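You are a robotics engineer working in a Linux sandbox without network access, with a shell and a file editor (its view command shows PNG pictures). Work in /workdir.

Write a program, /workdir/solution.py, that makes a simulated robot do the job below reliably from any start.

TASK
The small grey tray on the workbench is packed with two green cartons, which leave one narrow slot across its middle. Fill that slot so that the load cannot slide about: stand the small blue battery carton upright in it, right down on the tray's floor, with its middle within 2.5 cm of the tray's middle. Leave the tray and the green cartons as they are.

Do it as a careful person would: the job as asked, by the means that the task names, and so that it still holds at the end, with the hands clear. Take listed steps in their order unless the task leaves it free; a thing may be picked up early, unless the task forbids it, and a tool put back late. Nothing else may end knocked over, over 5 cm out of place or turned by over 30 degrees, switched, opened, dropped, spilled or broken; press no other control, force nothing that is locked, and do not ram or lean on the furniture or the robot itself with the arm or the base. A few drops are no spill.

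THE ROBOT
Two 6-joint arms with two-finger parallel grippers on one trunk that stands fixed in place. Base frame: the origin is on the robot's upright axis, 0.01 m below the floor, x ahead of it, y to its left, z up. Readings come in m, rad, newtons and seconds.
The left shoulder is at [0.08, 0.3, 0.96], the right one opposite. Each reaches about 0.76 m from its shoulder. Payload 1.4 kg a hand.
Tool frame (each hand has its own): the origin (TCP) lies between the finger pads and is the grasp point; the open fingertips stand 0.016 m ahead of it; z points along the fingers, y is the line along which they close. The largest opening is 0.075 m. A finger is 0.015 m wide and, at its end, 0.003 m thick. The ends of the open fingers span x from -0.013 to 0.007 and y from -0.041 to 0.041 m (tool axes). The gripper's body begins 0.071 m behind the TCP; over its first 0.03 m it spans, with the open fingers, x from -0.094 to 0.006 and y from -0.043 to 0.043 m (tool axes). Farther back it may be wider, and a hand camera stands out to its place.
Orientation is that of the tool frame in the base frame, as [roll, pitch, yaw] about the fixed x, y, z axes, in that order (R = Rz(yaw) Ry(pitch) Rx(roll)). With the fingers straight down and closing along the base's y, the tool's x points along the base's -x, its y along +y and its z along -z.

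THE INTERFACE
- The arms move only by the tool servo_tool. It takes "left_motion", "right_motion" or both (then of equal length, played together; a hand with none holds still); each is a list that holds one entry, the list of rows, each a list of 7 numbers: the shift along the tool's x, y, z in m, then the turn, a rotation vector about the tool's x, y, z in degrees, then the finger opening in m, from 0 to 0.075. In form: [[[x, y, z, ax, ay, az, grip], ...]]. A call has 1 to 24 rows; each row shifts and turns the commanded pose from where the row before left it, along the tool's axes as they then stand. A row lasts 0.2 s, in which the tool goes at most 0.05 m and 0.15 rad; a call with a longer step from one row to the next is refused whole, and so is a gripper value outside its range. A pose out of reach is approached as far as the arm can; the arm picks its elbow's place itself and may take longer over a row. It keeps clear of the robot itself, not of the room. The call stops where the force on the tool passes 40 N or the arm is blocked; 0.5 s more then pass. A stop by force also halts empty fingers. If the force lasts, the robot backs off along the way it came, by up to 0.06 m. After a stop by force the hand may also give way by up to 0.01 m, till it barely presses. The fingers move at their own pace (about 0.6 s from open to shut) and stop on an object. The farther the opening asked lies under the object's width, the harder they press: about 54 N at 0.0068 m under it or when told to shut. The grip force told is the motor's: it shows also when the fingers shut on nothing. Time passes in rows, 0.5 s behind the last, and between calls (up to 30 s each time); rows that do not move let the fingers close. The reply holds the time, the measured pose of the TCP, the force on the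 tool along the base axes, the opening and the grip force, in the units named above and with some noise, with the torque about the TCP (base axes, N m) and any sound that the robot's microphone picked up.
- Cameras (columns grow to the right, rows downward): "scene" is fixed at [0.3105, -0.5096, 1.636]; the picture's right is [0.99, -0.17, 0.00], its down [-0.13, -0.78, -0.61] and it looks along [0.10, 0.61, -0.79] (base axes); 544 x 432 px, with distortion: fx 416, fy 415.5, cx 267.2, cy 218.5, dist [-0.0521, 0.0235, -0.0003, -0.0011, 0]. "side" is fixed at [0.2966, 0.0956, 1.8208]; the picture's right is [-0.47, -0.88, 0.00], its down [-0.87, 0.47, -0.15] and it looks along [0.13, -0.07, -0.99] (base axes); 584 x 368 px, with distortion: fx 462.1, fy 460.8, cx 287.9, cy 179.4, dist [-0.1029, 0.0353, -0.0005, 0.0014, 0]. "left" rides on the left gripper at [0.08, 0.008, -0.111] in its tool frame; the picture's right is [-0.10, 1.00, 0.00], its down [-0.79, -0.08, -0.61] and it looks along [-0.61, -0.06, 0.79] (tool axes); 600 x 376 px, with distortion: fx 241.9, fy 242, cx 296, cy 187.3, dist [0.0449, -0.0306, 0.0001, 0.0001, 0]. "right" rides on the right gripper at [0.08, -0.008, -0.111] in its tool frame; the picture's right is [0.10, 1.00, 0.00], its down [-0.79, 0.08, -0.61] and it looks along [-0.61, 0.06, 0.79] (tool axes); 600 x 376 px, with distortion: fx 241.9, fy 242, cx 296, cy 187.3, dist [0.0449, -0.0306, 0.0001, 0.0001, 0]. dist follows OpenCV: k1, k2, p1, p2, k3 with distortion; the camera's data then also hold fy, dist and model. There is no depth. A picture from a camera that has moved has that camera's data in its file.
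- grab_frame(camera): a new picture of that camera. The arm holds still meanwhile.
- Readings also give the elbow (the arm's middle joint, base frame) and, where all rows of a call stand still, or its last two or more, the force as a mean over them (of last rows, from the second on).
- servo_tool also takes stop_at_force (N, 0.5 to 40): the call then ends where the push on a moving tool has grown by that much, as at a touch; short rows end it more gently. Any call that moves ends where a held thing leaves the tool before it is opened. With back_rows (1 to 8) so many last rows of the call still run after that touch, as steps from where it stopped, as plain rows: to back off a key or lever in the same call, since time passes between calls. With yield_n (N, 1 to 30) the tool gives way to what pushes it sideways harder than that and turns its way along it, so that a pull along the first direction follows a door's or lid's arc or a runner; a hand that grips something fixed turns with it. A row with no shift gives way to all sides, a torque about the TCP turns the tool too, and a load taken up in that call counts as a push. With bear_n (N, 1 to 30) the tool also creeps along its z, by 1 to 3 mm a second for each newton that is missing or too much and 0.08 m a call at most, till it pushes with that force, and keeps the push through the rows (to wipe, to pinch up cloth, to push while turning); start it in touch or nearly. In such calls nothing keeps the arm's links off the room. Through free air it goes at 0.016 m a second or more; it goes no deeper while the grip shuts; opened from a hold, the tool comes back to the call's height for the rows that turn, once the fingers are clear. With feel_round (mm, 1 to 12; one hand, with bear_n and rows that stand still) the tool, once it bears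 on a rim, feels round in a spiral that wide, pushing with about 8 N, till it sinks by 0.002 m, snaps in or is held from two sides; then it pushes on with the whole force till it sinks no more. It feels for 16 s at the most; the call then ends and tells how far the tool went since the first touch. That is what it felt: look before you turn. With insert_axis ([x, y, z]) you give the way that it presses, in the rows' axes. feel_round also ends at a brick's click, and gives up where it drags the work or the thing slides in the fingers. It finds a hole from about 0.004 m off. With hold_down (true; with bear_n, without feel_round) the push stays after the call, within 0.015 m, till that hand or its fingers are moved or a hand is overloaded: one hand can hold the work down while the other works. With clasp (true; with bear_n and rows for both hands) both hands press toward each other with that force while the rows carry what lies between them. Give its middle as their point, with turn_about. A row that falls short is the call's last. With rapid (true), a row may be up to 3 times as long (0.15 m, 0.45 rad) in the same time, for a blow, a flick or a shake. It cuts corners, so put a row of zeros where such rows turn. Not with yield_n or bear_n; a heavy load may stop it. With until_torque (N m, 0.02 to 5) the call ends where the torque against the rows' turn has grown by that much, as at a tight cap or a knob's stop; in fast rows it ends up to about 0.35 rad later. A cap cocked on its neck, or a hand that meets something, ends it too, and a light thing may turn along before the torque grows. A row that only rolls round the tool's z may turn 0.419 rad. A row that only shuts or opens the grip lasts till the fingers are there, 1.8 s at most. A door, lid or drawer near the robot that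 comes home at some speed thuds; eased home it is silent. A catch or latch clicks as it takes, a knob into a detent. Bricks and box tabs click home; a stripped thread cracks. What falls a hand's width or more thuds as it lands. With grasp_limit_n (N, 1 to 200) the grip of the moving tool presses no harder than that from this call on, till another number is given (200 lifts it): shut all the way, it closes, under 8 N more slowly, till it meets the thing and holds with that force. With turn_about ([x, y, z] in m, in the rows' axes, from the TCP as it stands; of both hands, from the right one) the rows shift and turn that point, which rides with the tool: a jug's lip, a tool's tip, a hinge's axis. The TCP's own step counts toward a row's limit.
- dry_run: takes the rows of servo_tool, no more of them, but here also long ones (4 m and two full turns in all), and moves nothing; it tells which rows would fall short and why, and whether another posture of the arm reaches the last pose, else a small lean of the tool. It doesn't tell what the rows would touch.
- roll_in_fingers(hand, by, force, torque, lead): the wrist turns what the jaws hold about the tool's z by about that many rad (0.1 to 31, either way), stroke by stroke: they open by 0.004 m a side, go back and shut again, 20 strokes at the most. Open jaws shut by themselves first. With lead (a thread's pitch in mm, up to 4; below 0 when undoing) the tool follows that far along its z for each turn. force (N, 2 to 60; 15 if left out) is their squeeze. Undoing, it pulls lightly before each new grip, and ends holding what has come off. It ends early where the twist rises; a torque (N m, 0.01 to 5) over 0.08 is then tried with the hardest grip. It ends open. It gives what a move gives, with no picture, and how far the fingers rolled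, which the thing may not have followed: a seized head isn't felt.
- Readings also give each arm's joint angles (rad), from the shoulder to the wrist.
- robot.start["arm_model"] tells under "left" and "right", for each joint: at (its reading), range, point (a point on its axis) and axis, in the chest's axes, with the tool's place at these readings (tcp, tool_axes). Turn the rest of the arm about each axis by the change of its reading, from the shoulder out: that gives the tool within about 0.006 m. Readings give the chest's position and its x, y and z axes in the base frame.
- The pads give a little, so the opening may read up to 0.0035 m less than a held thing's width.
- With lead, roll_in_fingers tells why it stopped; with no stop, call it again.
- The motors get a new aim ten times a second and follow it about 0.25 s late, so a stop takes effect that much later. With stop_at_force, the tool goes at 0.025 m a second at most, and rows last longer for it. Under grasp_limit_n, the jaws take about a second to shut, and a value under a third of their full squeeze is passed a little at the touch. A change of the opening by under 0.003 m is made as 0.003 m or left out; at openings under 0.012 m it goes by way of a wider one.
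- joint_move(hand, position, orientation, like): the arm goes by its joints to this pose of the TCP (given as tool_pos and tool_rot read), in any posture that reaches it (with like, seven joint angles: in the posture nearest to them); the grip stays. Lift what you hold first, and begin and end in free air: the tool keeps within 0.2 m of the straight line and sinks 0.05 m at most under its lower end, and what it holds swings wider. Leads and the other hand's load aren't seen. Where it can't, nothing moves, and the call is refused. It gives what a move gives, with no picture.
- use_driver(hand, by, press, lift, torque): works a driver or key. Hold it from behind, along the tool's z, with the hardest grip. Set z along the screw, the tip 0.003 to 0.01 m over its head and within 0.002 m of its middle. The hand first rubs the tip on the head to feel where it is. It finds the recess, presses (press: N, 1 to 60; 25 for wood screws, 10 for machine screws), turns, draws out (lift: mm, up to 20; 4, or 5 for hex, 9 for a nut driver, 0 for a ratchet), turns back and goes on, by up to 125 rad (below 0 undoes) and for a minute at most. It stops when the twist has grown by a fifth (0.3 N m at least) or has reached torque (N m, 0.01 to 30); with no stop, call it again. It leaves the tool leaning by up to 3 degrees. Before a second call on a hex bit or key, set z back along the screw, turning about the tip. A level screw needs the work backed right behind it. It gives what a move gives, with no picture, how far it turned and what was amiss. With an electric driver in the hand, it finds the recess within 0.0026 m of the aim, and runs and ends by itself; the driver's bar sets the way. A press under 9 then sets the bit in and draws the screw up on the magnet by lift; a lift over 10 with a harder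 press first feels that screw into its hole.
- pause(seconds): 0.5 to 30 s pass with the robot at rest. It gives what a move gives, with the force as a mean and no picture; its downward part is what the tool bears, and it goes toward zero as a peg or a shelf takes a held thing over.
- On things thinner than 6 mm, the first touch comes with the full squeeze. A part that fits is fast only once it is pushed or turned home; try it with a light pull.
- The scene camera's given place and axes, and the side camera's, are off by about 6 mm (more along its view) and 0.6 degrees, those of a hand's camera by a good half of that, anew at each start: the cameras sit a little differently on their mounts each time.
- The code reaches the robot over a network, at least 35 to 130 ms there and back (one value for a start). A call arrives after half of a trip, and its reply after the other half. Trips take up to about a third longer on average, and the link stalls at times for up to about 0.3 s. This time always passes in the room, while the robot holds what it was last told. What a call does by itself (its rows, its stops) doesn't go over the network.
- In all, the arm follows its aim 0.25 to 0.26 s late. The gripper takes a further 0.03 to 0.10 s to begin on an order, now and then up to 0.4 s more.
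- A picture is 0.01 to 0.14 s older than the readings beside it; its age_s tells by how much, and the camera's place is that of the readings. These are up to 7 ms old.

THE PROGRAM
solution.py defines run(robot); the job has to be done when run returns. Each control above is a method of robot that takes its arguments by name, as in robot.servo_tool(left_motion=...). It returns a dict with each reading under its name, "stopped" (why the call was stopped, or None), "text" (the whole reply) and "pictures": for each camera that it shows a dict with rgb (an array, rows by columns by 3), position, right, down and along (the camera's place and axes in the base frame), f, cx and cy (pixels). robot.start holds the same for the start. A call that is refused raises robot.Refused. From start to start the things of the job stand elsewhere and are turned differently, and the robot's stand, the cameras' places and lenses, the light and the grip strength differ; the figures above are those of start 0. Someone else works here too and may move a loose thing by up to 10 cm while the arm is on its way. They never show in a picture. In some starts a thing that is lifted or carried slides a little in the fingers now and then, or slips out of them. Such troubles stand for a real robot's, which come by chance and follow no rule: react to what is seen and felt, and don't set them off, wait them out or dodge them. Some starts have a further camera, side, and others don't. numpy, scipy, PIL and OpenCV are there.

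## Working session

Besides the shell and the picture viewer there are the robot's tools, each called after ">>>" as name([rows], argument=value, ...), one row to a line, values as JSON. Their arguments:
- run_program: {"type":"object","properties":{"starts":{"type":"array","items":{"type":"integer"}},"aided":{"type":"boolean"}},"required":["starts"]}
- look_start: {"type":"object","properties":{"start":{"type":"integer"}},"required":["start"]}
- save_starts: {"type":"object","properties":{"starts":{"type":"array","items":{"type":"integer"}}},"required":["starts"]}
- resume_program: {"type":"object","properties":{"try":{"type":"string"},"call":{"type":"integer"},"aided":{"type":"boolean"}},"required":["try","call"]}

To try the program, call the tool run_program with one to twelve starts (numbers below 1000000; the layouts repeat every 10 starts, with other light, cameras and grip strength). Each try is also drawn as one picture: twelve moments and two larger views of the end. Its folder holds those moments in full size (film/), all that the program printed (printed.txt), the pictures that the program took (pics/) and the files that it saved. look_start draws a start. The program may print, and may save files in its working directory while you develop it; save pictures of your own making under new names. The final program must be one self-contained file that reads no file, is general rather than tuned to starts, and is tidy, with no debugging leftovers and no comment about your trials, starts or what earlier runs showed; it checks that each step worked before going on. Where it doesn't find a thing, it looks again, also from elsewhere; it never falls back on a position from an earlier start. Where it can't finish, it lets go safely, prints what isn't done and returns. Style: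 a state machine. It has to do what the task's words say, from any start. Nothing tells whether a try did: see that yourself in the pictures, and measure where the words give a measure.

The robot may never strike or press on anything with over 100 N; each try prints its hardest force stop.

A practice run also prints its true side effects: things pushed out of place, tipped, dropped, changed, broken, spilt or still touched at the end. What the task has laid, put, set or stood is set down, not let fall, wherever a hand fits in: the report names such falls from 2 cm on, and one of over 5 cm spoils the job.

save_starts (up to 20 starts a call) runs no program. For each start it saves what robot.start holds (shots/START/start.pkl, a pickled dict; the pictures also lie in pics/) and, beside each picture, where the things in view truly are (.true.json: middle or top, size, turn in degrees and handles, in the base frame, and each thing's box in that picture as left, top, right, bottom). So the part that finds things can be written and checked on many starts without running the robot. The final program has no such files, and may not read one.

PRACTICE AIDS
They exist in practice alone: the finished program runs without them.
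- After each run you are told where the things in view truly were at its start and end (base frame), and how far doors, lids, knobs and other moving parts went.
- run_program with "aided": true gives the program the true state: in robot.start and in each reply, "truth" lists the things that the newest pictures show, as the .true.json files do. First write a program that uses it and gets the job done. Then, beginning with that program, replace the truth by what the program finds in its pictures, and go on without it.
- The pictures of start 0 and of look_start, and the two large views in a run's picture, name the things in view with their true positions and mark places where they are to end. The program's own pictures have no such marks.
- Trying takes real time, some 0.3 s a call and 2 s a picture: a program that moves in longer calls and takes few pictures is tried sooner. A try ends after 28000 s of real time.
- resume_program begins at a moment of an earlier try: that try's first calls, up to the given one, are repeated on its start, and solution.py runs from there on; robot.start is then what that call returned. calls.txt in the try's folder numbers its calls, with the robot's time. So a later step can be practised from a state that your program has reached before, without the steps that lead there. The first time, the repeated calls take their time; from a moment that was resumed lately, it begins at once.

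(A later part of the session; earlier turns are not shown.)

```bash
cd /workdir/dev; cat parts/2_vision.py
```

```text
# ---------------------------------------------------------------- pictures

SEEN, BLUE, GREEN, WOOD, LIGHT = range(5)
BRIGHTER, BLUER, GREYER = range(3)

# A straight piece of a model's outline; `channel` rises across it in the direction `toward`.
Edge = namedtuple("Edge", "start end toward channel weight")
Sighting = namedtuple("Sighting", "model pose score")


class View:
    """An undistorted picture, its camera's pose, and what each pixel's colour speaks for."""

    def __init__(self, picture, pose=None):
        self.pose = self.stated_pose(picture) if pose is None else pose
        self.focal = np.array([picture["f"], picture.get("fy", picture["f"])])
        self.centre = np.array([picture["cx"], picture["cy"]])
        self.height, self.width = picture["rgb"].shape[:2]
        matrix = np.r_[np.c_[np.diag(self.focal), self.centre], [[0, 0, 1]]]
        lens = np.array(picture.get("dist", np.zeros(5)), float)
        table = cv2.initUndistortRectifyMap(matrix, lens, None, matrix, (self.width, self.height), cv2.CV_32F)
        rgb = cv2.remap(np.float32(picture["rgb"]), *table, cv2.INTER_LINEAR, borderMode=cv2.BORDER_REPLICATE)
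        self.seen = np.ones((self.height, self.width), np.uint8)

        red, green, blue = cv2.split(cv2.GaussianBlur(rgb, (0, 0), 0.6))
        redness, blueness = np.log((red + 10) / (green + 10)), np.log((blue + 10) / (green + 10))
        is_blue = ramp(blueness, 0.04, 0.18) * ramp(redness + 0.5 * blueness, -0.08, 0.04)
        is_green = ramp(-redness, 0.06, 0.15) * ramp(-blueness, 0.05, 0.15) * ramp(blueness - redness, -0.7, -0.5)
        warmth = (redness - blueness) * ramp(redness, -0.12, -0.05) * ramp(redness, 0.6, 0.45)
        columns, rows = np.meshgrid(np.arange(self.width), np.arange(self.height))
        rays = np.dstack([(np.dstack([columns, rows]) - self.centre) / self.focal, np.ones_like(rows)])
        bench_like = np.minimum(warmth, 0.15) * (rays @ self.pose[2, :3] < -0.2)
        bench = bench_like >= bench_like.max()
        bench_level = np.percentile(green[bench], 75) + 1
        bench_warmth = np.percentile(warmth[bench & (green + 1 >= 0.7 * bench_level)], 50)
        is_wood = ramp(warmth / max(bench_warmth, 0.2), 0.45, 0.68) * ramp(green / bench_level, 0.3, 0.5)
        is_light = (1 - is_wood) * ramp(green / bench_level, 0.45, 0.8)
        self.classes = np.dstack([np.ones_like(red), is_blue, is_green, is_wood, is_light])
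        self.channels = np.float32(np.dstack([green, 1.5 * blue - 0.5 * red - green, blue - red]) / bench_level)
        self.running_sums = None

    @staticmethod
    def stated_pose(picture):
        axes = np.column_stack([picture["right"], picture["down"], picture["along"]])
        return pose_of(picture["position"], turn(turn_vector(axes)))

    def pixels(self, pose, points):
        local = apply(inverse(self.pose) @ pose, points)
        return local[..., :2] / np.maximum(local[..., 2:], 0.01) * self.focal + self.centre

    def eye(self, pose):
        """The camera's place in the frame `pose`."""
        return (inverse(pose) @ self.pose)[:3, 3]

    def sample(self, image, pixels):
        """Interpolated values at a rows-by-columns table of pixels; zero outside the picture."""
        return cv2.remap(np.float32(image), np.float32(pixels), None, cv2.INTER_LINEAR)

    def without(self, pose, *shapes):
        """This view less what lies behind these convex shapes, each given by its corners."""
        view = copy(self)
        view.seen, view.running_sums = self.seen.copy(), None
        for corners in shapes:
            cv2.fillConvexPoly(view.seen, cv2.convexHull(np.int32(np.round(self.pixels(pose, corners)))), 0)
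        return view

    def cover(self, poses, box):
        """For each pose, the sums of the colour classes over the box's silhouette, and its area."""
        if self.running_sums is None:
            sums = np.cumsum(self.classes * self.seen[..., None], axis=1)
            self.running_sums = np.pad(sums, ((0, 0), (1, 0), (0, 0)))
        corners = np.float32(self.pixels(poses, box.corners))
        heights = np.clip(corners[..., 1], 0, self.height - 1)
        top, depth = heights.min(1), np.ptp(heights, axis=1)
        lines = int(np.clip(np.median(depth) / 3, 12, 40))
        rows = top[:, None] + depth[:, None] * np.float32(np.arange(lines) + 0.5) / lines
        a, b = corners[:, None, Box.EDGES[:, 0]], corners[:, None, Box.EDGES[:, 1]]
        share = (rows[..., None] - a[..., 1]) / (b[..., 1] - a[..., 1] + 1e-9)
        columns = np.where((share >= 0) & (share <= 1), a[..., 0] + share * (b[..., 0] - a[..., 0]), np.nan)
        ends = np.nan_to_num([np.fmin.reduce(columns, axis=2), np.fmax.reduce(columns, axis=2)])
        part, whole = np.modf(np.clip(ends + 0.5, 0, self.width - 0.01))
        row, column = np.round(rows).astype(int), whole.astype(int)
        before, after = self.running_sums[row, column], self.running_sums[row, column + 1]
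        left, right = before + part[..., None] * (after - before)
        return (right - left).mean(1) * depth[:, None], (ends[1] - ends[0]).mean(1) * np.ptp(corners[..., 1], axis=1)

    def past_tray(self, tray, place):
        """This view less those parts of the tray that stand between the camera and a place."""
        eye, place = self.eye(tray), apply(inverse(tray), place[None])[0]
        towards = np.sign(eye - place)
        between = [part.grown(0.001).corners for part in TRAY.parts
                   if np.all(((part.middle - place) * towards + part.size / 2)[:2] > 0) and place[2] < TRAY_SIZE[2] + 0.03]
        return self.without(tray, *between)


def shares(sums):
    return np.clip(sums / (np.maximum(sums[:, [SEEN]], 0) + 3), 0, 1)


class Carton:
    """The battery carton with one of its faces up; the origin is its middle.

    `body` is the carton's own frame: x along its length, y from its front to its back and z to its top.
    """
    colour, full_score = BLUE, 1.1
    # The white print in the carton's own frame, and how white it is: on front and top a name,
    # a band and small type, on both ends small type and a barcode.
    PRINT = [(Box([0.043, 0.002, 0.008], [0, -0.015, 0.016]), 0.55),
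             (Box([0.060, 0.002, 0.016], [0, -0.015, -0.0025]), 0.8),
             (Box([0.048, 0.002, 0.011], [0, -0.015, -0.018]), 0.2),
             (Box([0.027, 0.004, 0.002], [0, 0.009, 0.0275]), 0.6),
             (Box([0.060, 0.009, 0.002], [0, -0.0015, 0.0275]), 0.9),
             (Box([0.052, 0.006, 0.002], [0, -0.0095, 0.0275]), 0.25),
             (Box([0.062, 0.022, 0.016], [0, 0, 0.0125]), 0.3),
             (Box([0.062, 0.018, 0.018], [0, 0, -0.013]), 0.75)]

    def __init__(self, axes):
        self.body = pose_of(axes=axes)
        self.box = Box(np.abs(axes) @ CARTON_SIZE)
        self.rest = self.box.size[2] / 2
        self.upright = axes[2, 2] > 0

    def print_match(self, view, pose):
        """How well the picture shows the white print where this model has it, from 0 to 1."""
        half, eye = self.box.size / 2, view.eye(pose)
        grid = np.array(list(product(np.linspace(-0.8, 0.8, 14), repeat=2)))
        likeness, total = 0.0, 1e-9
        for axis in np.flatnonzero(np.abs(eye) > half):
            points = np.insert(grid, axis, np.sign(eye[axis]), axis=1) * half
            pixels = view.pixels(pose, points)[None]
            in_sight = view.sample(view.seen, pixels)[0] > 0.99
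            if in_sight.mean() > 0.3:
                light = view.sample(view.channels, pixels)[0, in_sight, BRIGHTER] + 0.1
                own = apply(inverse(self.body), points[in_sight])
                printed = sum(level * (patch.distance(own) == 0) for patch, level in self.PRINT)
                (seen, both), (_, known) = np.cov(light / light.mean(), printed)
                contrast = np.clip(np.sqrt(seen / (known + 1e-9)), 0.4, 1.2)
                weight = in_sight.mean() * cv2.contourArea(cv2.convexHull(np.float32(pixels))) ** 0.7
                likeness += weight * (2 * contrast * both + 0.01) / (seen + contrast ** 2 * known + 0.01)
                total += weight
        return likeness / total

    def score(self, view, poses):
        body, area = view.cover(poses, self.box)
        ring = view.cover(poses, self.box.grown(0.007))[0] - body
        inside, outside = shares(body), shares(ring)
        blue_ends_here = ramp(inside[:, BLUE], 0, 0.6) * 0.4 + 0.6 * inside[:, BLUE] - 1.5 * outside[:, BLUE]
        in_sight = ramp(body[:, SEEN] / (area + 1), 0.1, 0.45)
        return (blue_ends_here + 0.5 * (outside - inside)[:, [WOOD, GREEN]].sum(1)) * in_sight

    def edges(self, eye):
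        for start, end, seen, other, is_outline in self.box.edges(eye):
            if is_outline:
                yield Edge(start, end, -seen - other, BLUER, 1.0)
            elif seen[2] > 0:
                yield Edge(start, end, seen - other, BLUER, 0.5)


class Tray:
    """The tray with its green cartons; the origin is the middle of its underside."""
    colour, full_score, rest = GREEN, 1.6, 0.0
    box = Box(TRAY_SIZE, UP * TRAY_SIZE[2] / 2)
    tops = [Box(GREEN_SIZE * [1, 1, 0], [0, side * ((TRAY_SIZE[1] - GREEN_SIZE[1]) / 2 - WALL), GREEN_TOP])
            for side in (-1, 1)]
    walls = [Box(np.where(outward, WALL, TRAY_SIZE), (outward * (TRAY_SIZE - WALL) + UP * TRAY_SIZE) / 2)
             for outward in np.array([[-1, 0, 0], [1, 0, 0], [0, -1, 0], [0, 1, 0]])]
    parts = walls + [Box(GREEN_SIZE, top.middle - UP * GREEN_SIZE / 2) for top in tops]

    def score(self, view, poses):
        whole, area = view.cover(poses, self.box)
        ring = shares(view.cover(poses, self.box.grown(0.01))[0] - whole)
        one, two = (view.cover(poses, top)[0] for top in self.tops)
        both_green = np.minimum(shares(one)[:, GREEN], shares(two)[:, GREEN])
        tops_stand_out = shares(one + two)[:, LIGHT] - shares(whole - one - two)[:, LIGHT]
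        on_wood = ring[:, WOOD] - shares(whole)[:, WOOD] - ring[:, GREEN]
        in_sight = ramp(whole[:, SEEN] / (area + 1), 0.05, 0.3)
        return (0.5 * ramp(both_green, 0, 0.45) + tops_stand_out + 0.5 * on_wood) * ramp(both_green, 0, 0.15) * in_sight

    def edges(self, eye):
        for start, end, seen, other, is_outline in self.box.edges(eye):
            if is_outline:
                yield Edge(start, end, -seen - other, GREYER, 0.5)
        if eye[2] < TRAY_SIZE[2] + 0.01:
            return
        opening = np.outer([-1, 1], TRAY_SIZE / 2 - WALL) * [1, 1, 0] + UP * TRAY_SIZE[2]
        low, high = eye + (opening - eye) * (eye[2] - GREEN_TOP) / (eye[2] - TRAY_SIZE[2])
        for top in self.tops:
            for axis, side in product((0, 1), (-1, 1)):
                outward, along = side * np.eye(3)[axis], np.eye(3)[1 - axis]
                middle = top.middle + outward * top.size / 2
                if low[axis] - 0.0005 < middle[axis] < high[axis] + 0.0005:
                    start, end = (np.clip(middle + way * along * top.size / 2, low, high) for way in (-1, 1))
                    yield Edge(start, end, -outward, BRIGHTER, 1.0)


class OpenFingers:
    """The outline of the wide open fingers in the tool frame, as the hand camera sees it."""
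    INNER = np.array([[-0.004, 0, 0.016], [-0.013, 0, 0.009], [-0.029, 0, -0.011], [-0.038, 0, -0.027]])
    OUTER = np.array([[0.006, 0.003, 0.015], [0.006, 0.0085, -0.014], [0.006, 0.017, -0.035], [0.006, 0.0235, -0.051]])

    def finger(self, side, opening):
        return [(line + [0, opening / 2, 0]) * [1, side, 1] for line in (self.INNER, self.OUTER)]

    def edges(self, eye):
        for side in (-1, 1):
            for line, away in zip(self.finger(side, WIDE_OPEN), (-side, side)):
                for start, end in zip(line, line[1:]):
                    yield Edge(start, end, np.array([0, away, 0]), BRIGHTER, 1.0)


CARTONS = [Carton(np.round(axes)) for axes in Rotation.create_group("O").as_matrix()]
UPRIGHT, FLAT, ON_END = (Carton(np.round(turn(90 * DEG * np.array(axis)))) for axis in ([0, 0, 0], [1, 0, 0], [0, 1, 0]))
TRAY = Tray()
FINGERS = OpenFingers()


def edge_points(view, model, pose):
    """Points along the model's edges, each with its edge's direction, `toward`, channel and weight."""
    table = [np.zeros((0, 11))]
    for edge in model.edges(view.eye(pose)):
        ends = view.pixels(pose, np.array([edge.start, edge.end]))
        count = int(min(np.linalg.norm(ends[1] - ends[0]) / 3, 40))
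        way = edge.end - edge.start
        points = edge.start + np.outer(np.arange(1, count + 1) / (count + 1), way)
        rest = np.r_[way / (np.linalg.norm(way) + 1e-9), edge.toward, edge.channel, edge.weight]
        table.append(np.c_[points, np.tile(rest, (count, 1))])
    table = np.vstack(table)
    return table[:, :3], table[:, 3:6], table[:, 6:9], table[:, 9].astype(int), table[:, 10]


def fit_edges(view, model, pose, expected, slack, reaches=(6, 4, 3, 2)):
    """Draw the model's edges onto the picture's; gives the pose and the share of edges that match."""
    matching = 0.0
    for reach in reaches:
        points, ways, towards, channels, weights = edge_points(view, model, pose)
        if len(points) < 10:
            return pose, 0.0
        pixels = view.pixels(pose, points)
        along = view.pixels(pose, points + 1e-4 * ways) - pixels
        along /= np.linalg.norm(along, axis=1, keepdims=True) + 1e-12
        across = along[:, ::-1] * [1, -1]
        across *= np.sign((across * (view.pixels(pose, points + 1e-4 * towards) - pixels)).sum(1, keepdims=True))

        offsets = np.arange(-reach - 1, reach + 1.1, 0.5)
        probes = pixels[:, None] + offsets[:, None] * across[:, None]
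        each = np.arange(len(points))
        profile = np.mean([view.sample(view.channels, probes + k * along[:, None])[each, :, channels] for k in (-1, 0, 1)], axis=0)
        slope = np.gradient(profile, 0.5, axis=1)
        peak = 1 + np.argmax((slope * np.exp(-0.5 * (offsets / reach) ** 2))[:, 1:-1], axis=1)
        before, at, after = (slope[each, peak + k] for k in (-1, 0, 1))
        found = offsets[peak] + 0.5 * np.clip((after - before) / (2 * np.maximum(2 * at - before - after, 1e-6)), -1, 1)
        targets = pixels + found[:, None] * across
        in_sight = view.sample(view.seen, probes).min(1) > 0.99
        strength = ramp(at, 0.01, 0.05) * in_sight

        for _ in range(4):
            trials = nudged(pose, np.r_[np.zeros((1, 6)), np.eye(6) * 1e-5])
            misses = ((view.pixels(trials, points) - targets) * across).sum(2)
            strays = difference(expected, trials) / slack
            trust = np.sqrt(weights * strength) / (1 + (misses[0] / (0.6 * reach)) ** 2)
            errors = np.c_[misses * trust, strays]
            pose = nudged(pose, np.linalg.lstsq((errors[1:] - errors[0]).T / 1e-5, -errors[0], rcond=None)[0])
        matching = np.sum((np.abs(misses[0]) < 1.2) & (strength > 0.1)) / max(in_sight.sum(), 20)
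    return pose, matching


def climb(view, model, seed, slack):
    """The pose within about `slack` of the seed that fits the picture's colours best."""
    random = np.random.default_rng(0)
    steps = np.zeros((1, 6))
    for scale in np.geomspace(1, 0.08, 9):
        steps = np.r_[steps, random.choice(steps, 120) + random.normal(size=(120, 6)) * scale]
        scores = model.score(view, nudged(seed, steps * slack)) - 0.006 * (steps ** 2).sum(1)
        steps = steps[np.argsort(-scores)[:8]]
    return nudged(seed, steps.mean(0) * slack)


def settle(view, model, pose, expected, slack):
    """Fit the edges from `pose` on and rate the result by colours and edges, from 0 to about 1."""
    pose, matching = fit_edges(view, model, pose, expected, slack)
    colours = model.score(view, pose[None])[0] / model.full_score
    oddness = np.sum((difference(expected, pose) / slack) ** 2)
    return Sighting(model, pose, np.sqrt(max(colours, 0)) * matching - 0.004 * oddness)


def best_of(sightings):
    return max(sightings, key=lambda sighting: sighting.score)


def follow(view, model, expected, slack):
    """Find a thing again near where it is expected."""
    return best_of(settle(view, model, pose, expected, slack) for pose in (expected, climb(view, model, expected, slack)))


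def by_print(view, sighting, trust=0.0):
    """Tell from its print which way round a sighted carton is, and rate the sighting by that too.

    `trust` favours the way round that the sighting has already.
    """
    alike = [model for model in CARTONS if np.allclose(model.box.size, sighting.model.box.size)]
    best = best_of(Sighting(model, sighting.pose, model.print_match(view, sighting.pose) + trust * (model is sighting.model))
                   for model in alike)
    return best._replace(score=sighting.score * (0.3 + 0.7 * ramp(best.score, 0.2, 0.72)))


def scan(view, model, low, high, slack, leans=np.zeros((1, 3))):
    """The likeliest sightings of a thing whose foot is between two corners, turned any way."""
    axes = [np.arange(a, b + 1e-6, step) for a, b, step in zip(low, high, (0.012, 0.012, 0.02))]
    places = np.array(list(product(*axes))) + UP * model.rest
    sums, area = view.cover(pose_of(places), model.box)
    around = view.cover(pose_of(places), model.box.grown(0.025))[0] - sums
    promise = (sums[:, model.colour] - shares(around)[:, model.colour] * sums[:, SEEN]) / (area + 3)
    places = places[np.argsort(-promise)[:max(150, len(places) // 25) // min(len(leans), 4)]]
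    level = standing(places[:, None, None], np.arange(0, 180, 15) * DEG)
    seeds = (level @ pose_of(axes=turn(leans))[:, None]).reshape(-1, 4, 4)
    seeds = seeds[np.argsort(-model.score(view, seeds))]
    sightings = []
    while len(seeds) and len(sightings) < 5:
        seed = seeds[0]
        sightings.append(settle(view, model, climb(view, model, seed, slack), seed, 1.5 * slack))
        far = np.linalg.norm(seeds[:, :3, 3] - seed[:3, 3], axis=1) > 0.035
        turned = np.abs((seeds[:, :3, :3] * seed[:3, :3]).sum(1)).min(1) < np.cos(25 * DEG)
        seeds = seeds[far | turned]
    return sightings


def carton_at_rest(view, low, high):
    """The carton as it rests on any of its faces."""
    return best_of(by_print(view, seen) for shape in (UPRIGHT, FLAT, ON_END)
                   for seen in scan(view, shape, low, high, spread(0.009, [3, 3, 8])))


def carton_askew(view, low, high):
    """The carton as it may lie across the tray's rim or lean against it."""
    ways = np.arange(0, 360, 45) * DEG
    leans = 28 * DEG * np.c_[np.cos(ways), np.sin(ways), 0 * ways]
    best = best_of(by_print(view, seen) for shape in (UPRIGHT, FLAT, ON_END)
                   for seen in scan(view, shape, low, high, spread(0.009, 12), leans))
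    return best._replace(score=0.9 * best.score)
```

```bash
cd /workdir; ls runs/015_start59 | head -20; cut -c1-170 runs/015_start59/notes.txt | sed -n 1,170p
```

```text
calls.txt
film
film.png
log.pkl
notes.txt
pics
printed.txt
solution.py
  0 == prepare
  4 == survey
  8 seen tray 1.03 [563.1 89.5 844.4] 74.82
  8 seen carton 1.03 [602.0 -104.3 872.0] 1.24 0.03
  8 == plan
  8 plan right 58.00 18.00 [60.0 30.0 55.0] value 0.276 end 0 [0.563 0.090 0.875] [0.000 0.001 1.000] 9
  8 == inspect
 10 tray 0.71 [-12.0 10.9 6.7 -0.7 0.8 2.7]
 10 skew [-0.813 0.383 0.474]
 10 carton 0.69 [598.5 -91.3 880.5] up [0.017 0.005 1.000] yaw -176.16
 10 carton 0.69 [598.5 -91.3 880.4] up [0.016 0.006 1.000] yaw 3.73
 10 seated? [-159.0 -86.1 -3.9] [0.016 0.006 1.000]
 10 == plan
 10 plan right 54.00 18.00 [60.0 30.0 55.0] value 0.534 end 0 [0.549 0.083 0.884] [-0.000 -0.000 1.000] 7
 10 == approach
 14 follow 0.81 [0.3 -6.2 3.5 -1.3 0.2 -0.1]
 14 == grasp
 17 follow 0.71 [-0.6 -1.8 1.5 0.1 0.7 -0.3]
 17 grasp miss [0.8 1.7 -1.6 -0.3 -0.9 0.2]
 18 == lift
 21 in hand 0.63 [-2.2 0.1 -2.2 -0.0 -0.7 0.1]
 21 == carry
 23 FAULT 0.67
 26 DROPPED [0.576 0.023 0.994]
 26 == let_go
 26 == seek_carton
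 28 tray 0.26 [12.6 7.7 -5.7 -0.0 -0.7 0.3]
 28 carton 0.22 [672.5 121.3 866.1] up [0.099 -0.086 0.991] yaw 134.94
 28 carton 0.53 [568.7 39.2 920.2] up [-0.138 -0.083 0.987] yaw 50.30
 28 carton 0.36 [620.0 80.5 897.3] up [-0.085 -0.063 0.994] yaw 62.83
 28 carton 0.38 [635.3 82.2 882.9] up [-0.964 0.171 0.206] yaw 21.90
 28 seated? [-30.4 -27.0 30.8] [-0.138 -0.083 0.987]
 28 == plan
 28 plan left 42.00 18.00 [30.0 60.0 55.0] value 0.752 end 0 [0.549 0.075 0.889] [-0.000 -0.000 1.000] 8
 29 == inspect
 31 tray 0.70 [6.4 18.8 4.9 3.4 0.2 -1.1]
 31 skew [1.4 3.1 -0.8]
 31 carton 1.03 [569.5 19.3 925.6] up [-0.153 -0.098 0.983] yaw 49.30
 31 carton 1.09 [569.4 19.3 925.7] up [-0.156 -0.104 0.982] yaw -39.94
 31 seated? [42.4 23.2 36.4] [-0.156 -0.103 0.982]
 31 == plan
 31 plan left 38.00 18.00 [30.0 60.0 55.0] value 0.998 end 1 [0.557 0.066 0.889] [0.000 -0.000 1.000] 8
 31 == approach
 33 follow 1.09 [-0.1 -6.7 4.4 -1.1 0.6 -1.0]
 33 == grasp
 38 follow 1.01 [0.2 -1.0 1.0 0.1 -0.2 -0.3]
 38 grasp miss [-0.4 0.8 -3.3 -0.3 0.4 -0.1]
 43 follow 1.02 [0.4 -0.2 -0.4 -0.1 -0.1 -0.3]
 43 grasp miss [-0.1 0.2 0.7 -0.3 0.6 0.3]
 44 == lift
 46 in hand 1.08 [-1.6 -0.0 0.5 0.0 0.4 0.1]
 46 == carry
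 52 tray 0.83 [-28.4 14.6 0.2 -7.7 3.1 -178.2]
 52 skew [2.9 -1.6 -2.9]
 56 == align
 57 edges 0.83 [-0.2 -0.8 -1.4 -0.3 -0.0 -0.2]
 57    ALIGN [13.2 -15.0 50.8 4.7 -3.1 3.6] gap 17.92 room -14.72
 59 edges 0.84 [-0.8 0.7 -0.1 0.0 -0.2 -0.3]
 59    ALIGN [4.1 -17.7 34.7 4.2 -2.0 1.8] gap 2.51 room -16.56
 61 edges 0.83 [-1.6 2.9 1.8 -0.2 -0.0 -0.1]
 61    ALIGN [2.6 -4.3 35.5 7.7 -2.2 1.2] gap 2.27 room -2.72
 63 edges 0.85 [0.5 0.0 0.1 0.1 0.0 0.1]
 63    ALIGN [2.9 0.3 36.2 8.6 -2.5 0.5] gap 2.61 room 1.66
 65 edges 0.85 [0.0 -0.0 -0.6 0.0 -0.0 0.1]
 65    ALIGN [1.9 -2.7 35.8 7.9 -2.2 0.8] gap 2.53 room -0.87
 67 edges 0.88 [0.4 0.1 0.1 0.1 -0.0 -0.0]
 67    ALIGN [1.9 -1.4 35.9 8.0 -2.2 0.8] gap 2.60 room 0.40
 69 edges 0.84 [0.8 0.6 0.7 -0.1 0.0 -0.2]
 69    ALIGN [2.1 0.4 36.1 8.5 -2.3 1.0] gap 2.59 room 1.29
 71 edges 0.84 [1.0 -1.7 -0.7 -0.1 -0.1 -0.1]
 71    ALIGN [2.1 0.4 36.0 8.6 -2.3 1.0] gap 2.55 room 1.30
 73 edges 0.84 [0.8 -0.5 -0.3 -0.1 0.0 -0.0]
 73    ALIGN [2.1 0.4 36.0 8.6 -2.3 1.0] gap 2.56 room 1.30
 75 edges 0.85 [-1.1 2.1 1.6 0.1 0.0 0.1]
 75    ALIGN [2.9 4.4 36.5 9.3 -2.5 1.1] gap 2.71 room -2.65
 77 edges 0.85 [0.7 -2.6 -1.4 -0.4 0.0 -0.1]
 77    ALIGN [2.9 3.5 36.4 9.1 -2.6 1.1] gap 2.69 room -1.82
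 79 edges 0.87 [0.1 0.9 0.1 0.3 -0.0 0.2]
 79    ALIGN [3.1 1.3 36.2 8.5 -2.5 0.9] gap 2.61 room 0.50
 81 edges 0.88 [0.4 -0.7 -0.2 0.1 0.1 -0.0]
 81    ALIGN [3.5 1.0 36.2 8.7 -2.5 0.3] gap 2.62 room 1.11
 83 edges 0.84 [-1.1 0.6 -0.1 -0.3 0.1 -0.0]
 83    ALIGN [3.2 -2.2 36.0 8.2 -2.6 0.8] gap 2.50 room -0.35
 84 == get_clear
 86 == carry
 91 tray 0.80 [0.2 -0.6 0.6 -0.0 -0.2 0.2]
 91 skew [2.4 -1.3 -2.4]
 95 == align
 96 edges 0.83 [-0.0 -0.6 -0.3 -0.2 0.1 -0.2]
 96    ALIGN [0.4 -4.5 35.2 7.5 -2.0 1.7] gap 2.16 room -3.19
 98 edges 0.81 [0.5 1.5 0.9 0.2 0.0 -0.1]
 98    ALIGN [0.7 -3.9 35.2 7.9 -1.9 1.7] gap 2.10 room -2.59
100 edges 0.85 [-0.4 -0.1 -0.8 0.2 -0.0 0.4]
100    ALIGN [0.7 -1.0 35.7 8.3 -1.8 1.0] gap 2.59 room 0.70
102 edges 0.87 [0.0 0.1 -0.0 0.1 -0.0 0.1]
102    ALIGN [0.6 -0.9 35.7 8.2 -1.8 0.9] gap 2.66 room 0.81
104 edges 0.86 [1.4 -1.3 0.5 -0.5 -0.1 -0.2]
104    ALIGN [1.2 7.3 36.7 10.1 -1.9 0.9] gap 3.02 room -5.44
106 edges 0.84 [-1.0 -0.1 -0.4 0.0 0.1 0.1]
106    ALIGN [2.7 3.5 36.4 9.3 -2.3 0.8] gap 2.75 room -1.64
108 edges 0.85 [0.1 -0.0 0.3 0.0 -0.0 0.0]
108    ALIGN [2.8 3.4 36.3 9.3 -2.3 0.8] gap 2.69 room -1.51
110 edges 0.85 [0.1 -0.4 -0.1 -0.1 0.0 -0.1]
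110    ALIGN [3.6 3.6 36.4 9.2 -2.5 0.8] gap 2.61 room -1.67
112 edges 0.83 [-0.2 -0.3 -0.6 -0.1 0.1 0.1]
112    ALIGN [4.4 -0.8 36.0 8.5 -2.7 0.7] gap 2.35 room 1.12
114 edges 0.76 [1.8 1.3 -1.0 -0.3 -0.4 -0.9]
114 tray 0.77 [1.5 1.4 -0.9 -0.5 -0.5 -0.6]
114 skew [1.8 -1.1 -1.9]
114    ALIGN [3.1 -0.4 37.2 9.3 -2.2 1.4] gap 3.53 room 1.19
116 edges 0.79 [0.1 0.2 -0.1 0.1 -0.0 -0.1]
116 tray 0.78 [0.0 0.2 -0.1 0.1 -0.0 -0.0]
116 skew [1.9 -1.1 -1.9]
116    ALIGN [3.1 -0.4 37.2 9.3 -2.2 1.4] gap 3.57 room 1.22
118 edges 0.78 [0.2 0.1 -0.3 0.2 0.1 -0.3]
118 tray 0.80 [-0.4 0.1 -0.2 -0.1 0.0 0.1]
118 skew [1.8 -1.1 -1.9]
118    ALIGN [3.3 -0.4 37.2 9.4 -2.2 1.3] gap 3.55 room 1.22
120 edges 0.76 [0.6 -0.2 -0.3 0.2 0.1 -0.4]
120 tray 0.73 [0.6 -0.2 -0.4 0.2 0.1 -0.4]
120 skew [2.0 -1.2 -2.0]
120    ALIGN [2.6 -0.1 37.4 9.2 -2.3 1.7] gap 3.70 room 1.37
122 edges 0.74 [-2.7 -0.7 0.5 0.1 0.2 0.4]
122 tray 0.73 [-1.5 -0.5 0.4 -0.1 0.8 0.7]
122 skew [1.8 -2.0 -2.1]
122    ALIGN [2.3 -1.0 37.0 9.6 -3.2 0.0] gap 2.89 room 1.07
123 == get_clear
125 == carry
130 tray 0.79 [-0.2 -2.9 0.3 0.3 -0.5 0.2]
130 skew [2.1 -1.5 -2.3]
134 == align
135 edges 0.82 [-0.2 -0.2 -0.1 0.0 0.0 0.1]
135    ALIGN [4.1 -6.7 34.9 7.0 -2.2 1.1] gap 1.95 room -5.12
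137 edges 0.82 [-1.7 0.5 0.2 0.1 0.0 0.1]
137    ALIGN [4.0 -3.9 35.4 7.7 -2.0 0.4] gap 2.29 room -1.88
139 edges 0.83 [1.3 2.0 -0.8 -0.4 -0.5 -0.3]
139    ALIGN [2.7 -1.0 36.7 8.8 -1.6 1.4] gap 3.49 room 0.47
141 edges 0.82 [-0.3 -0.3 0.2 0.1 0.0 -0.0]
141    ALIGN [3.1 -1.3 36.9 9.1 -1.9 0.6] gap 3.48 room 0.63
143 edges 0.82 [0.3 -0.6 -0.1 -0.1 -0.1 -0.1]
143    ALIGN [3.1 -1.5 36.8 9.1 -2.1 0.6] gap 3.36 room 0.48
145 edges 0.81 [-0.9 1.4 -0.9 -0.0 -0.0 0.0]
145    ALIGN [1.5 -5.4 36.6 8.1 -1.8 1.4] gap 3.47 room -3.91
147 edges 0.71 [2.3 0.8 -0.7 0.6 -0.1 -0.3]
147 tray 0.76 [1.9 0.9 -0.6 0.3 -0.5 0.2]
147 skew [2.2 -0.6 -2.1]
147    ALIGN [0.9 0.7 38.6 9.4 -1.7 0.5] gap 5.23 room 1.33
149 edges 0.71 [1.5 -0.4 -0.3 0.4 0.3 -0.5]
149 tray 0.75 [1.2 -0.3 -0.2 0.1 -0.1 -0.0]
149 skew [2.2 -0.5 -2.1]
149    ALIGN [1.0 0.6 38.4 9.3 -1.7 0.6] gap 5.11 room 1.32
151 edges 0.71 [-1.1 0.6 0.2 0.1 0.4 -0.4]
151 tray 0.68 [-1.1 0.6 0.2 0.1 0.4 -0.4]
151 skew [2.3 -0.9 -2.2]
151    ALIGN [0.4 0.8 38.4 8.9 -2.1 1.3] gap 4.91 room 0.81
153 edges 0.73 [2.7 -0.7 0.2 0.1 0.0 -0.4]
153 tray 0.76 [2.2 -0.6 0.3 -0.2 -0.2 0.1]
153 skew [2.1 -0.7 -2.1]
153    ALIGN [1.8 0.3 37.8 9.2 -2.1 0.9] gap 4.34 room 1.48
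155 SLID 0.78 0.92 [-0.9 0.1 0.5 -0.0 2.0 0.0]
155 edges 0.72 [1.0 0.1 -0.3 0.0 0.0 -0.2]
155 tray 0.76 [0.7 0.2 -0.3 -0.2 -0.3 0.2]
155 skew [2.0 -0.5 -1.9]
155    ALIGN [0.1 5.2 38.7 9.8 -0.1 1.5] gap 6.08 room -3.76
157 edges 0.75 [0.3 -2.4 -0.4 0.3 0.4 -0.6]
157 tray 0.77 [-0.2 -2.3 -0.3 -0.0 0.1 -0.0]
157 skew [2.0 -0.6 -1.9]
157    ALIGN [1.3 4.8 38.3 9.8 -0.6 0.8] gap 5.42 room -2.92
159 edges 0.77 [-0.3 0.4 0.9 0.1 0.5 -0.8]
159 tray 0.80 [-1.0 0.5 1.0 -0.2 0.4 -0.3]
```

```bash
cd /workdir; cut -c1-150 runs/015_start59/notes.txt | awk '$1>=190 && $1<=480' | grep -v -e "skew" -e "seated" -e lower | head -190
```

```text
190 edges 0.78 [-1.5 0.6 -0.2 -0.2 -0.1 0.1]
190 tray 0.74 [-1.5 0.6 -0.2 -0.2 -0.1 0.1]
190    ALIGN [4.0 -2.0 36.2 8.5 -2.3 0.4] gap 2.76 room 0.07
192 edges 0.58 [-2.8 1.8 2.6 -0.7 0.4 -0.3]
192 tray 0.62 [3.2 5.1 -2.3 1.4 0.2 0.9]
192    ALIGN [-0.4 1.9 39.8 8.2 -2.6 0.5] gap 6.27 room 0.09
194 edges 0.66 [-0.1 0.2 0.4 0.0 -0.0 0.1]
194 tray 0.63 [-0.2 0.2 0.4 0.1 -0.0 0.1]
194    ALIGN [-0.5 1.9 39.8 8.1 -2.6 0.5] gap 6.29 room 0.05
196 edges 0.67 [-0.0 -0.4 -0.2 -0.1 0.0 -0.1]
196 tray 0.63 [0.0 -0.4 -0.2 -0.1 0.0 -0.1]
196    ALIGN [-0.4 1.7 39.7 8.1 -2.6 0.6] gap 6.20 room 0.22
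198 edges 0.59 [2.1 0.7 -1.3 0.3 0.4 0.5]
198 tray 0.56 [2.1 0.7 -1.3 -0.6 0.5 -179.4]
198 STUCK the tray is not in sight
198 == get_clear
200 == carry
205 tray 0.80 [-4.7 -4.9 3.3 -0.8 -0.1 0.1]
209 == align
210 edges 0.86 [0.3 -0.7 -0.0 0.1 -0.1 0.2]
210    ALIGN [0.4 -10.0 34.3 5.3 -1.1 1.8] gap 2.33 room -8.80
212 edges 0.65 [-0.7 1.6 2.4 -1.3 -0.7 -1.4]
212 tray 0.50 [-0.5 1.5 2.7 -1.6 -1.0 -1.7]
212 STUCK the tray is not in sight
212 == get_clear
214 == carry
219 tray 0.63 [5.0 4.2 -3.2 1.1 -0.6 -0.5]
223 == align
224 edges 0.81 [-1.3 -1.7 3.0 -1.2 -0.9 -1.2]
224    ALIGN [-3.8 -2.4 37.7 7.7 1.1 3.0] gap 5.25 room -1.89
226 edges 0.81 [-0.1 -1.4 0.4 -0.0 0.4 -0.1]
226    ALIGN [-1.6 -5.3 36.2 7.2 0.4 2.3] gap 4.24 room -4.37
228 edges 0.54 [-2.0 -1.0 2.9 -1.3 0.6 0.5]
228 tray 0.53 [-2.0 -1.1 3.5 -2.2 -0.2 0.2]
228 STUCK the tray is not in sight
228 == get_clear
230 == carry
230 == set_down
236 == release
239 == seek_carton
241 tray 0.20 [-67.6 -16.7 11.1 9.3 -9.5 7.4]
241 carton 0.92 [523.4 255.5 882.6] up [0.090 -0.994 -0.057] yaw -7.09
241 carton 0.05 [504.5 261.9 899.1] up [-0.022 0.080 -0.997] yaw -60.58
241 == plan
241 plan left 42.00 18.00 [60.0 55.0 30.0] value 0.067 end 661 [0.500 0.300 0.888] [-1.000 0.000 0.000] 8
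241 == approach
244 follow 0.89 [-0.4 -3.6 6.3 -1.5 0.4 -0.4]
244 == grasp
248 STUCK the hand does not get to the carton
248 == get_clear
250 == seek_carton
254 tray -0.01 [4.3 9.2 2.7 -2.4 3.0 2.4]
254 carton 0.91 [510.3 269.7 873.3] up [-0.004 -1.000 -0.006] yaw 173.91
254 carton 0.92 [510.6 269.5 873.0] up [-0.001 -1.000 -0.013] yaw -6.52
254 == plan
254 plan left 42.00 18.00 [60.0 55.0 30.0] value 0.056 end 661 [0.500 0.300 0.888] [-1.000 0.000 0.000] 8
254 == approach
256 follow 0.89 [-0.5 -4.2 5.5 -0.5 0.4 0.5]
256 == grasp
260 follow 0.76 [0.3 -4.5 0.4 -0.0 0.3 -0.8]
260 grasp miss [-0.0 5.3 -1.3 0.1 -0.3 0.7]
263 follow 0.83 [0.2 -0.4 -0.1 0.1 -0.2 -0.1]
263 grasp miss [-0.5 1.5 -0.5 0.3 0.3 0.4]
264 == lift
266 in hand 0.77 [-1.2 0.2 0.4 0.8 -0.1 0.2]
266 == set_down
278 == release
281 == seek_carton
285 tray -0.01 [14.9 -7.9 1.0 -2.1 0.1 -0.5]
285 carton 0.92 [510.7 307.0 887.7] up [-1.000 -0.015 0.000] yaw 19.42
285 carton 0.91 [510.9 307.0 887.5] up [-1.000 -0.014 0.000] yaw -70.51
285 == plan
285 plan left 42.00 18.00 [55.0 30.0 60.0] value 0.252 end 658 [0.500 0.300 0.886] [0.000 0.000 1.000] 8
285 == inspect
287 tray -0.02 [-11.0 -7.1 -7.5 4.7 -1.2 0.7]
287 carton 1.03 [511.6 300.4 890.0] up [-1.000 0.026 -0.013] yaw 21.34
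287 carton 1.03 [511.4 300.3 890.1] up [-1.000 0.026 -0.011] yaw 21.28
287 == plan
287 plan left 42.00 18.00 [55.0 30.0 60.0] value 0.334 end 658 [0.500 0.300 0.886] [0.000 0.000 1.000] 8
287 == approach
289 follow 1.02 [-1.9 -2.1 6.2 -1.5 0.2 -0.7]
289 == grasp
291 follow 0.86 [0.6 0.3 0.5 -0.0 -0.7 -0.3]
291 grasp miss [-0.1 0.3 -1.7 0.4 0.0 0.5]
292 == lift
295 in hand 0.80 [-0.3 -0.1 2.0 -0.4 -0.7 -0.1]
295 == set_down
307 == release
310 == seek_carton
314 tray -0.02 [11.8 -1.8 1.1 -2.0 5.9 1.2]
314 carton 0.97 [508.5 307.7 884.8] up [-0.029 0.006 1.000] yaw 111.01
314 carton 0.97 [508.5 307.8 884.8] up [-0.027 0.006 1.000] yaw 110.93
314 == plan
314 plan left 34.00 18.00 [30.0 60.0 55.0] value 0.784 end 1 [0.565 0.061 0.888] [0.008 -0.021 1.000] 8
314 == inspect
316 tray -0.01 [8.5 -0.2 -3.4 -3.3 0.7 1.6]
316 carton 1.00 [509.8 299.2 887.2] up [0.040 0.013 0.999] yaw 111.70
316 carton 1.00 [509.9 299.2 887.2] up [0.040 0.013 0.999] yaw 21.72
316 == plan
316 plan left 34.00 18.00 [30.0 60.0 55.0] value 1.019 end 0 [0.565 0.061 0.888] [0.008 -0.021 1.000] 8
316 == approach
318 follow 1.03 [-0.3 -1.6 3.4 -0.2 0.3 0.4]
318 == grasp
321 follow 0.98 [1.0 -0.7 1.2 0.0 -0.0 -0.3]
321 grasp miss [0.2 0.1 -0.1 -0.3 -0.2 0.2]
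322 == lift
325 in hand 1.04 [1.9 -0.1 3.1 0.1 -0.3 -0.2]
325 == carry
327 STUCK row 1 steps farther than a row can; nothing moved
327 == get_clear
329 == carry
334 tray 0.03 [-37.9 -102.3 -48.7 5.8 15.2 -142.8]
334 == set_down
344 == release
347 == seek_carton
349 tray -0.01 [-6.2 7.7 2.7 2.1 0.1 -1.0]
349 carton 1.01 [495.1 310.5 886.7] up [-0.030 -0.009 1.000] yaw 90.75
349 carton 1.01 [495.1 310.5 886.8] up [-0.030 -0.006 1.000] yaw 0.70
349 == plan
349 plan left 34.00 18.00 [30.0 60.0 55.0] value 1.000 end 0 [0.567 0.060 0.890] [0.008 -0.021 1.000] 8
349 == approach
352 follow 1.01 [0.4 -4.4 1.7 -0.1 0.5 0.0]
352 == grasp
357 follow 0.97 [1.1 -2.2 0.9 -0.1 -0.5 -0.2]
357 grasp miss [0.4 2.4 -1.4 0.2 0.2 0.5]
359 follow 1.00 [-0.2 -0.5 0.2 -0.0 0.0 0.1]
359 grasp miss [1.3 1.4 0.0 0.3 0.1 0.2]
360 == lift
362 in hand 1.02 [0.4 -0.3 -0.4 -0.5 -0.3 -0.0]
362 == carry
368 tray 0.23 [-95.2 -72.3 -9.2 7.4 15.5 -151.8]
368 == set_down
378 == release
381 == seek_carton
383 tray -0.01 [-8.6 -4.2 -0.4 0.6 -4.1 2.8]
383 carton 1.01 [506.7 306.7 886.9] up [0.001 -0.001 1.000] yaw 90.33
383 carton 1.00 [506.7 306.7 886.9] up [0.001 0.001 1.000] yaw 0.38
383 == plan
383 plan left 38.00 18.00 [30.0 60.0 55.0] value 0.998 end 0 [0.568 0.052 0.890] [0.008 -0.021 1.000] 8
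383 == approach
386 follow 0.98 [0.1 -3.2 3.4 -0.4 0.1 0.2]
386 == grasp
391 follow 0.86 [0.6 -0.7 0.4 0.0 -0.4 -0.0]
391 grasp miss [-0.8 0.2 -0.9 -0.1 0.5 -0.2]
392 == lift
395 in hand 0.99 [-0.6 -0.0 -0.3 0.2 -0.4 -0.2]
395 == carry
401 tray -0.00 [-36.9 -82.9 -22.1 -1.6 0.8 -130.4]
401 == set_down
411 == release
414 == seek_carton
416 tray -0.00 [-7.1 7.4 1.1 -0.5 1.9 -0.1]
416 carton 0.98 [508.8 306.9 886.8] up [-0.009 -0.001 1.000] yaw 89.52
416 carton 0.98 [508.9 306.9 886.7] up [-0.007 0.002 1.000] yaw -0.61
416 == plan
416 plan left 38.00 18.00 [30.0 60.0 55.0] value 0.998 end 0 [0.569 0.049 0.890] [0.008 -0.021 1.000] 8
416 == approach
419 follow 0.98 [0.4 -3.8 3.4 -0.8 0.1 -0.4]
419 == grasp
422 follow 0.87 [0.7 -2.0 0.6 0.1 -0.6 0.1]
422 grasp miss [-2.3 2.5 0.7 0.1 0.3 0.3]
425 follow 0.87 [-0.1 -1.3 0.2 -0.1 0.1 -0.1]
425 grasp miss [-0.4 1.8 -0.3 0.2 0.6 0.3]
426 == lift
428 in hand 1.01 [-0.6 -0.2 0.4 -0.3 -0.3 -0.0]
428 == carry
434 tray -0.00 [-40.0 -83.1 -18.0 3.2 -3.4 149.1]
434 == set_down
444 == release
447 == seek_carton
449 tray -0.00 [-2.0 -3.8 -1.2 1.7 0.1 0.1]
449 carton 0.98 [514.0 307.8 887.0] up [0.006 0.003 1.000] yaw 90.32
449 carton 0.98 [514.0 307.8 887.0] up [0.005 0.004 1.000] yaw 0.37
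449 == plan
449 plan left 38.00 18.00 [30.0 60.0 55.0] value 0.998 end 0 [0.570 0.042 0.890] [0.008 -0.021 1.000] 8
449 == approach
452 follow 0.97 [0.5 -5.3 3.6 -0.5 0.3 -0.0]
452 == grasp
455 follow 0.87 [0.5 -2.5 0.8 -0.1 -0.7 -0.3]
455 grasp miss [-2.2 3.0 -1.3 0.3 0.2 0.4]
459 follow 0.86 [-0.1 -0.7 0.0 0.0 0.1 0.1]
459 grasp miss [1.8 -0.1 -0.2 0.1 0.2 0.4]
460 == lift
463 in hand 1.02 [0.5 -0.1 0.5 -0.1 -0.2 -0.1]
463 == carry
469 tray -0.00 [19.7 -69.9 -19.8 -2.3 -2.7 161.6]
469 == set_down
478 == release
```

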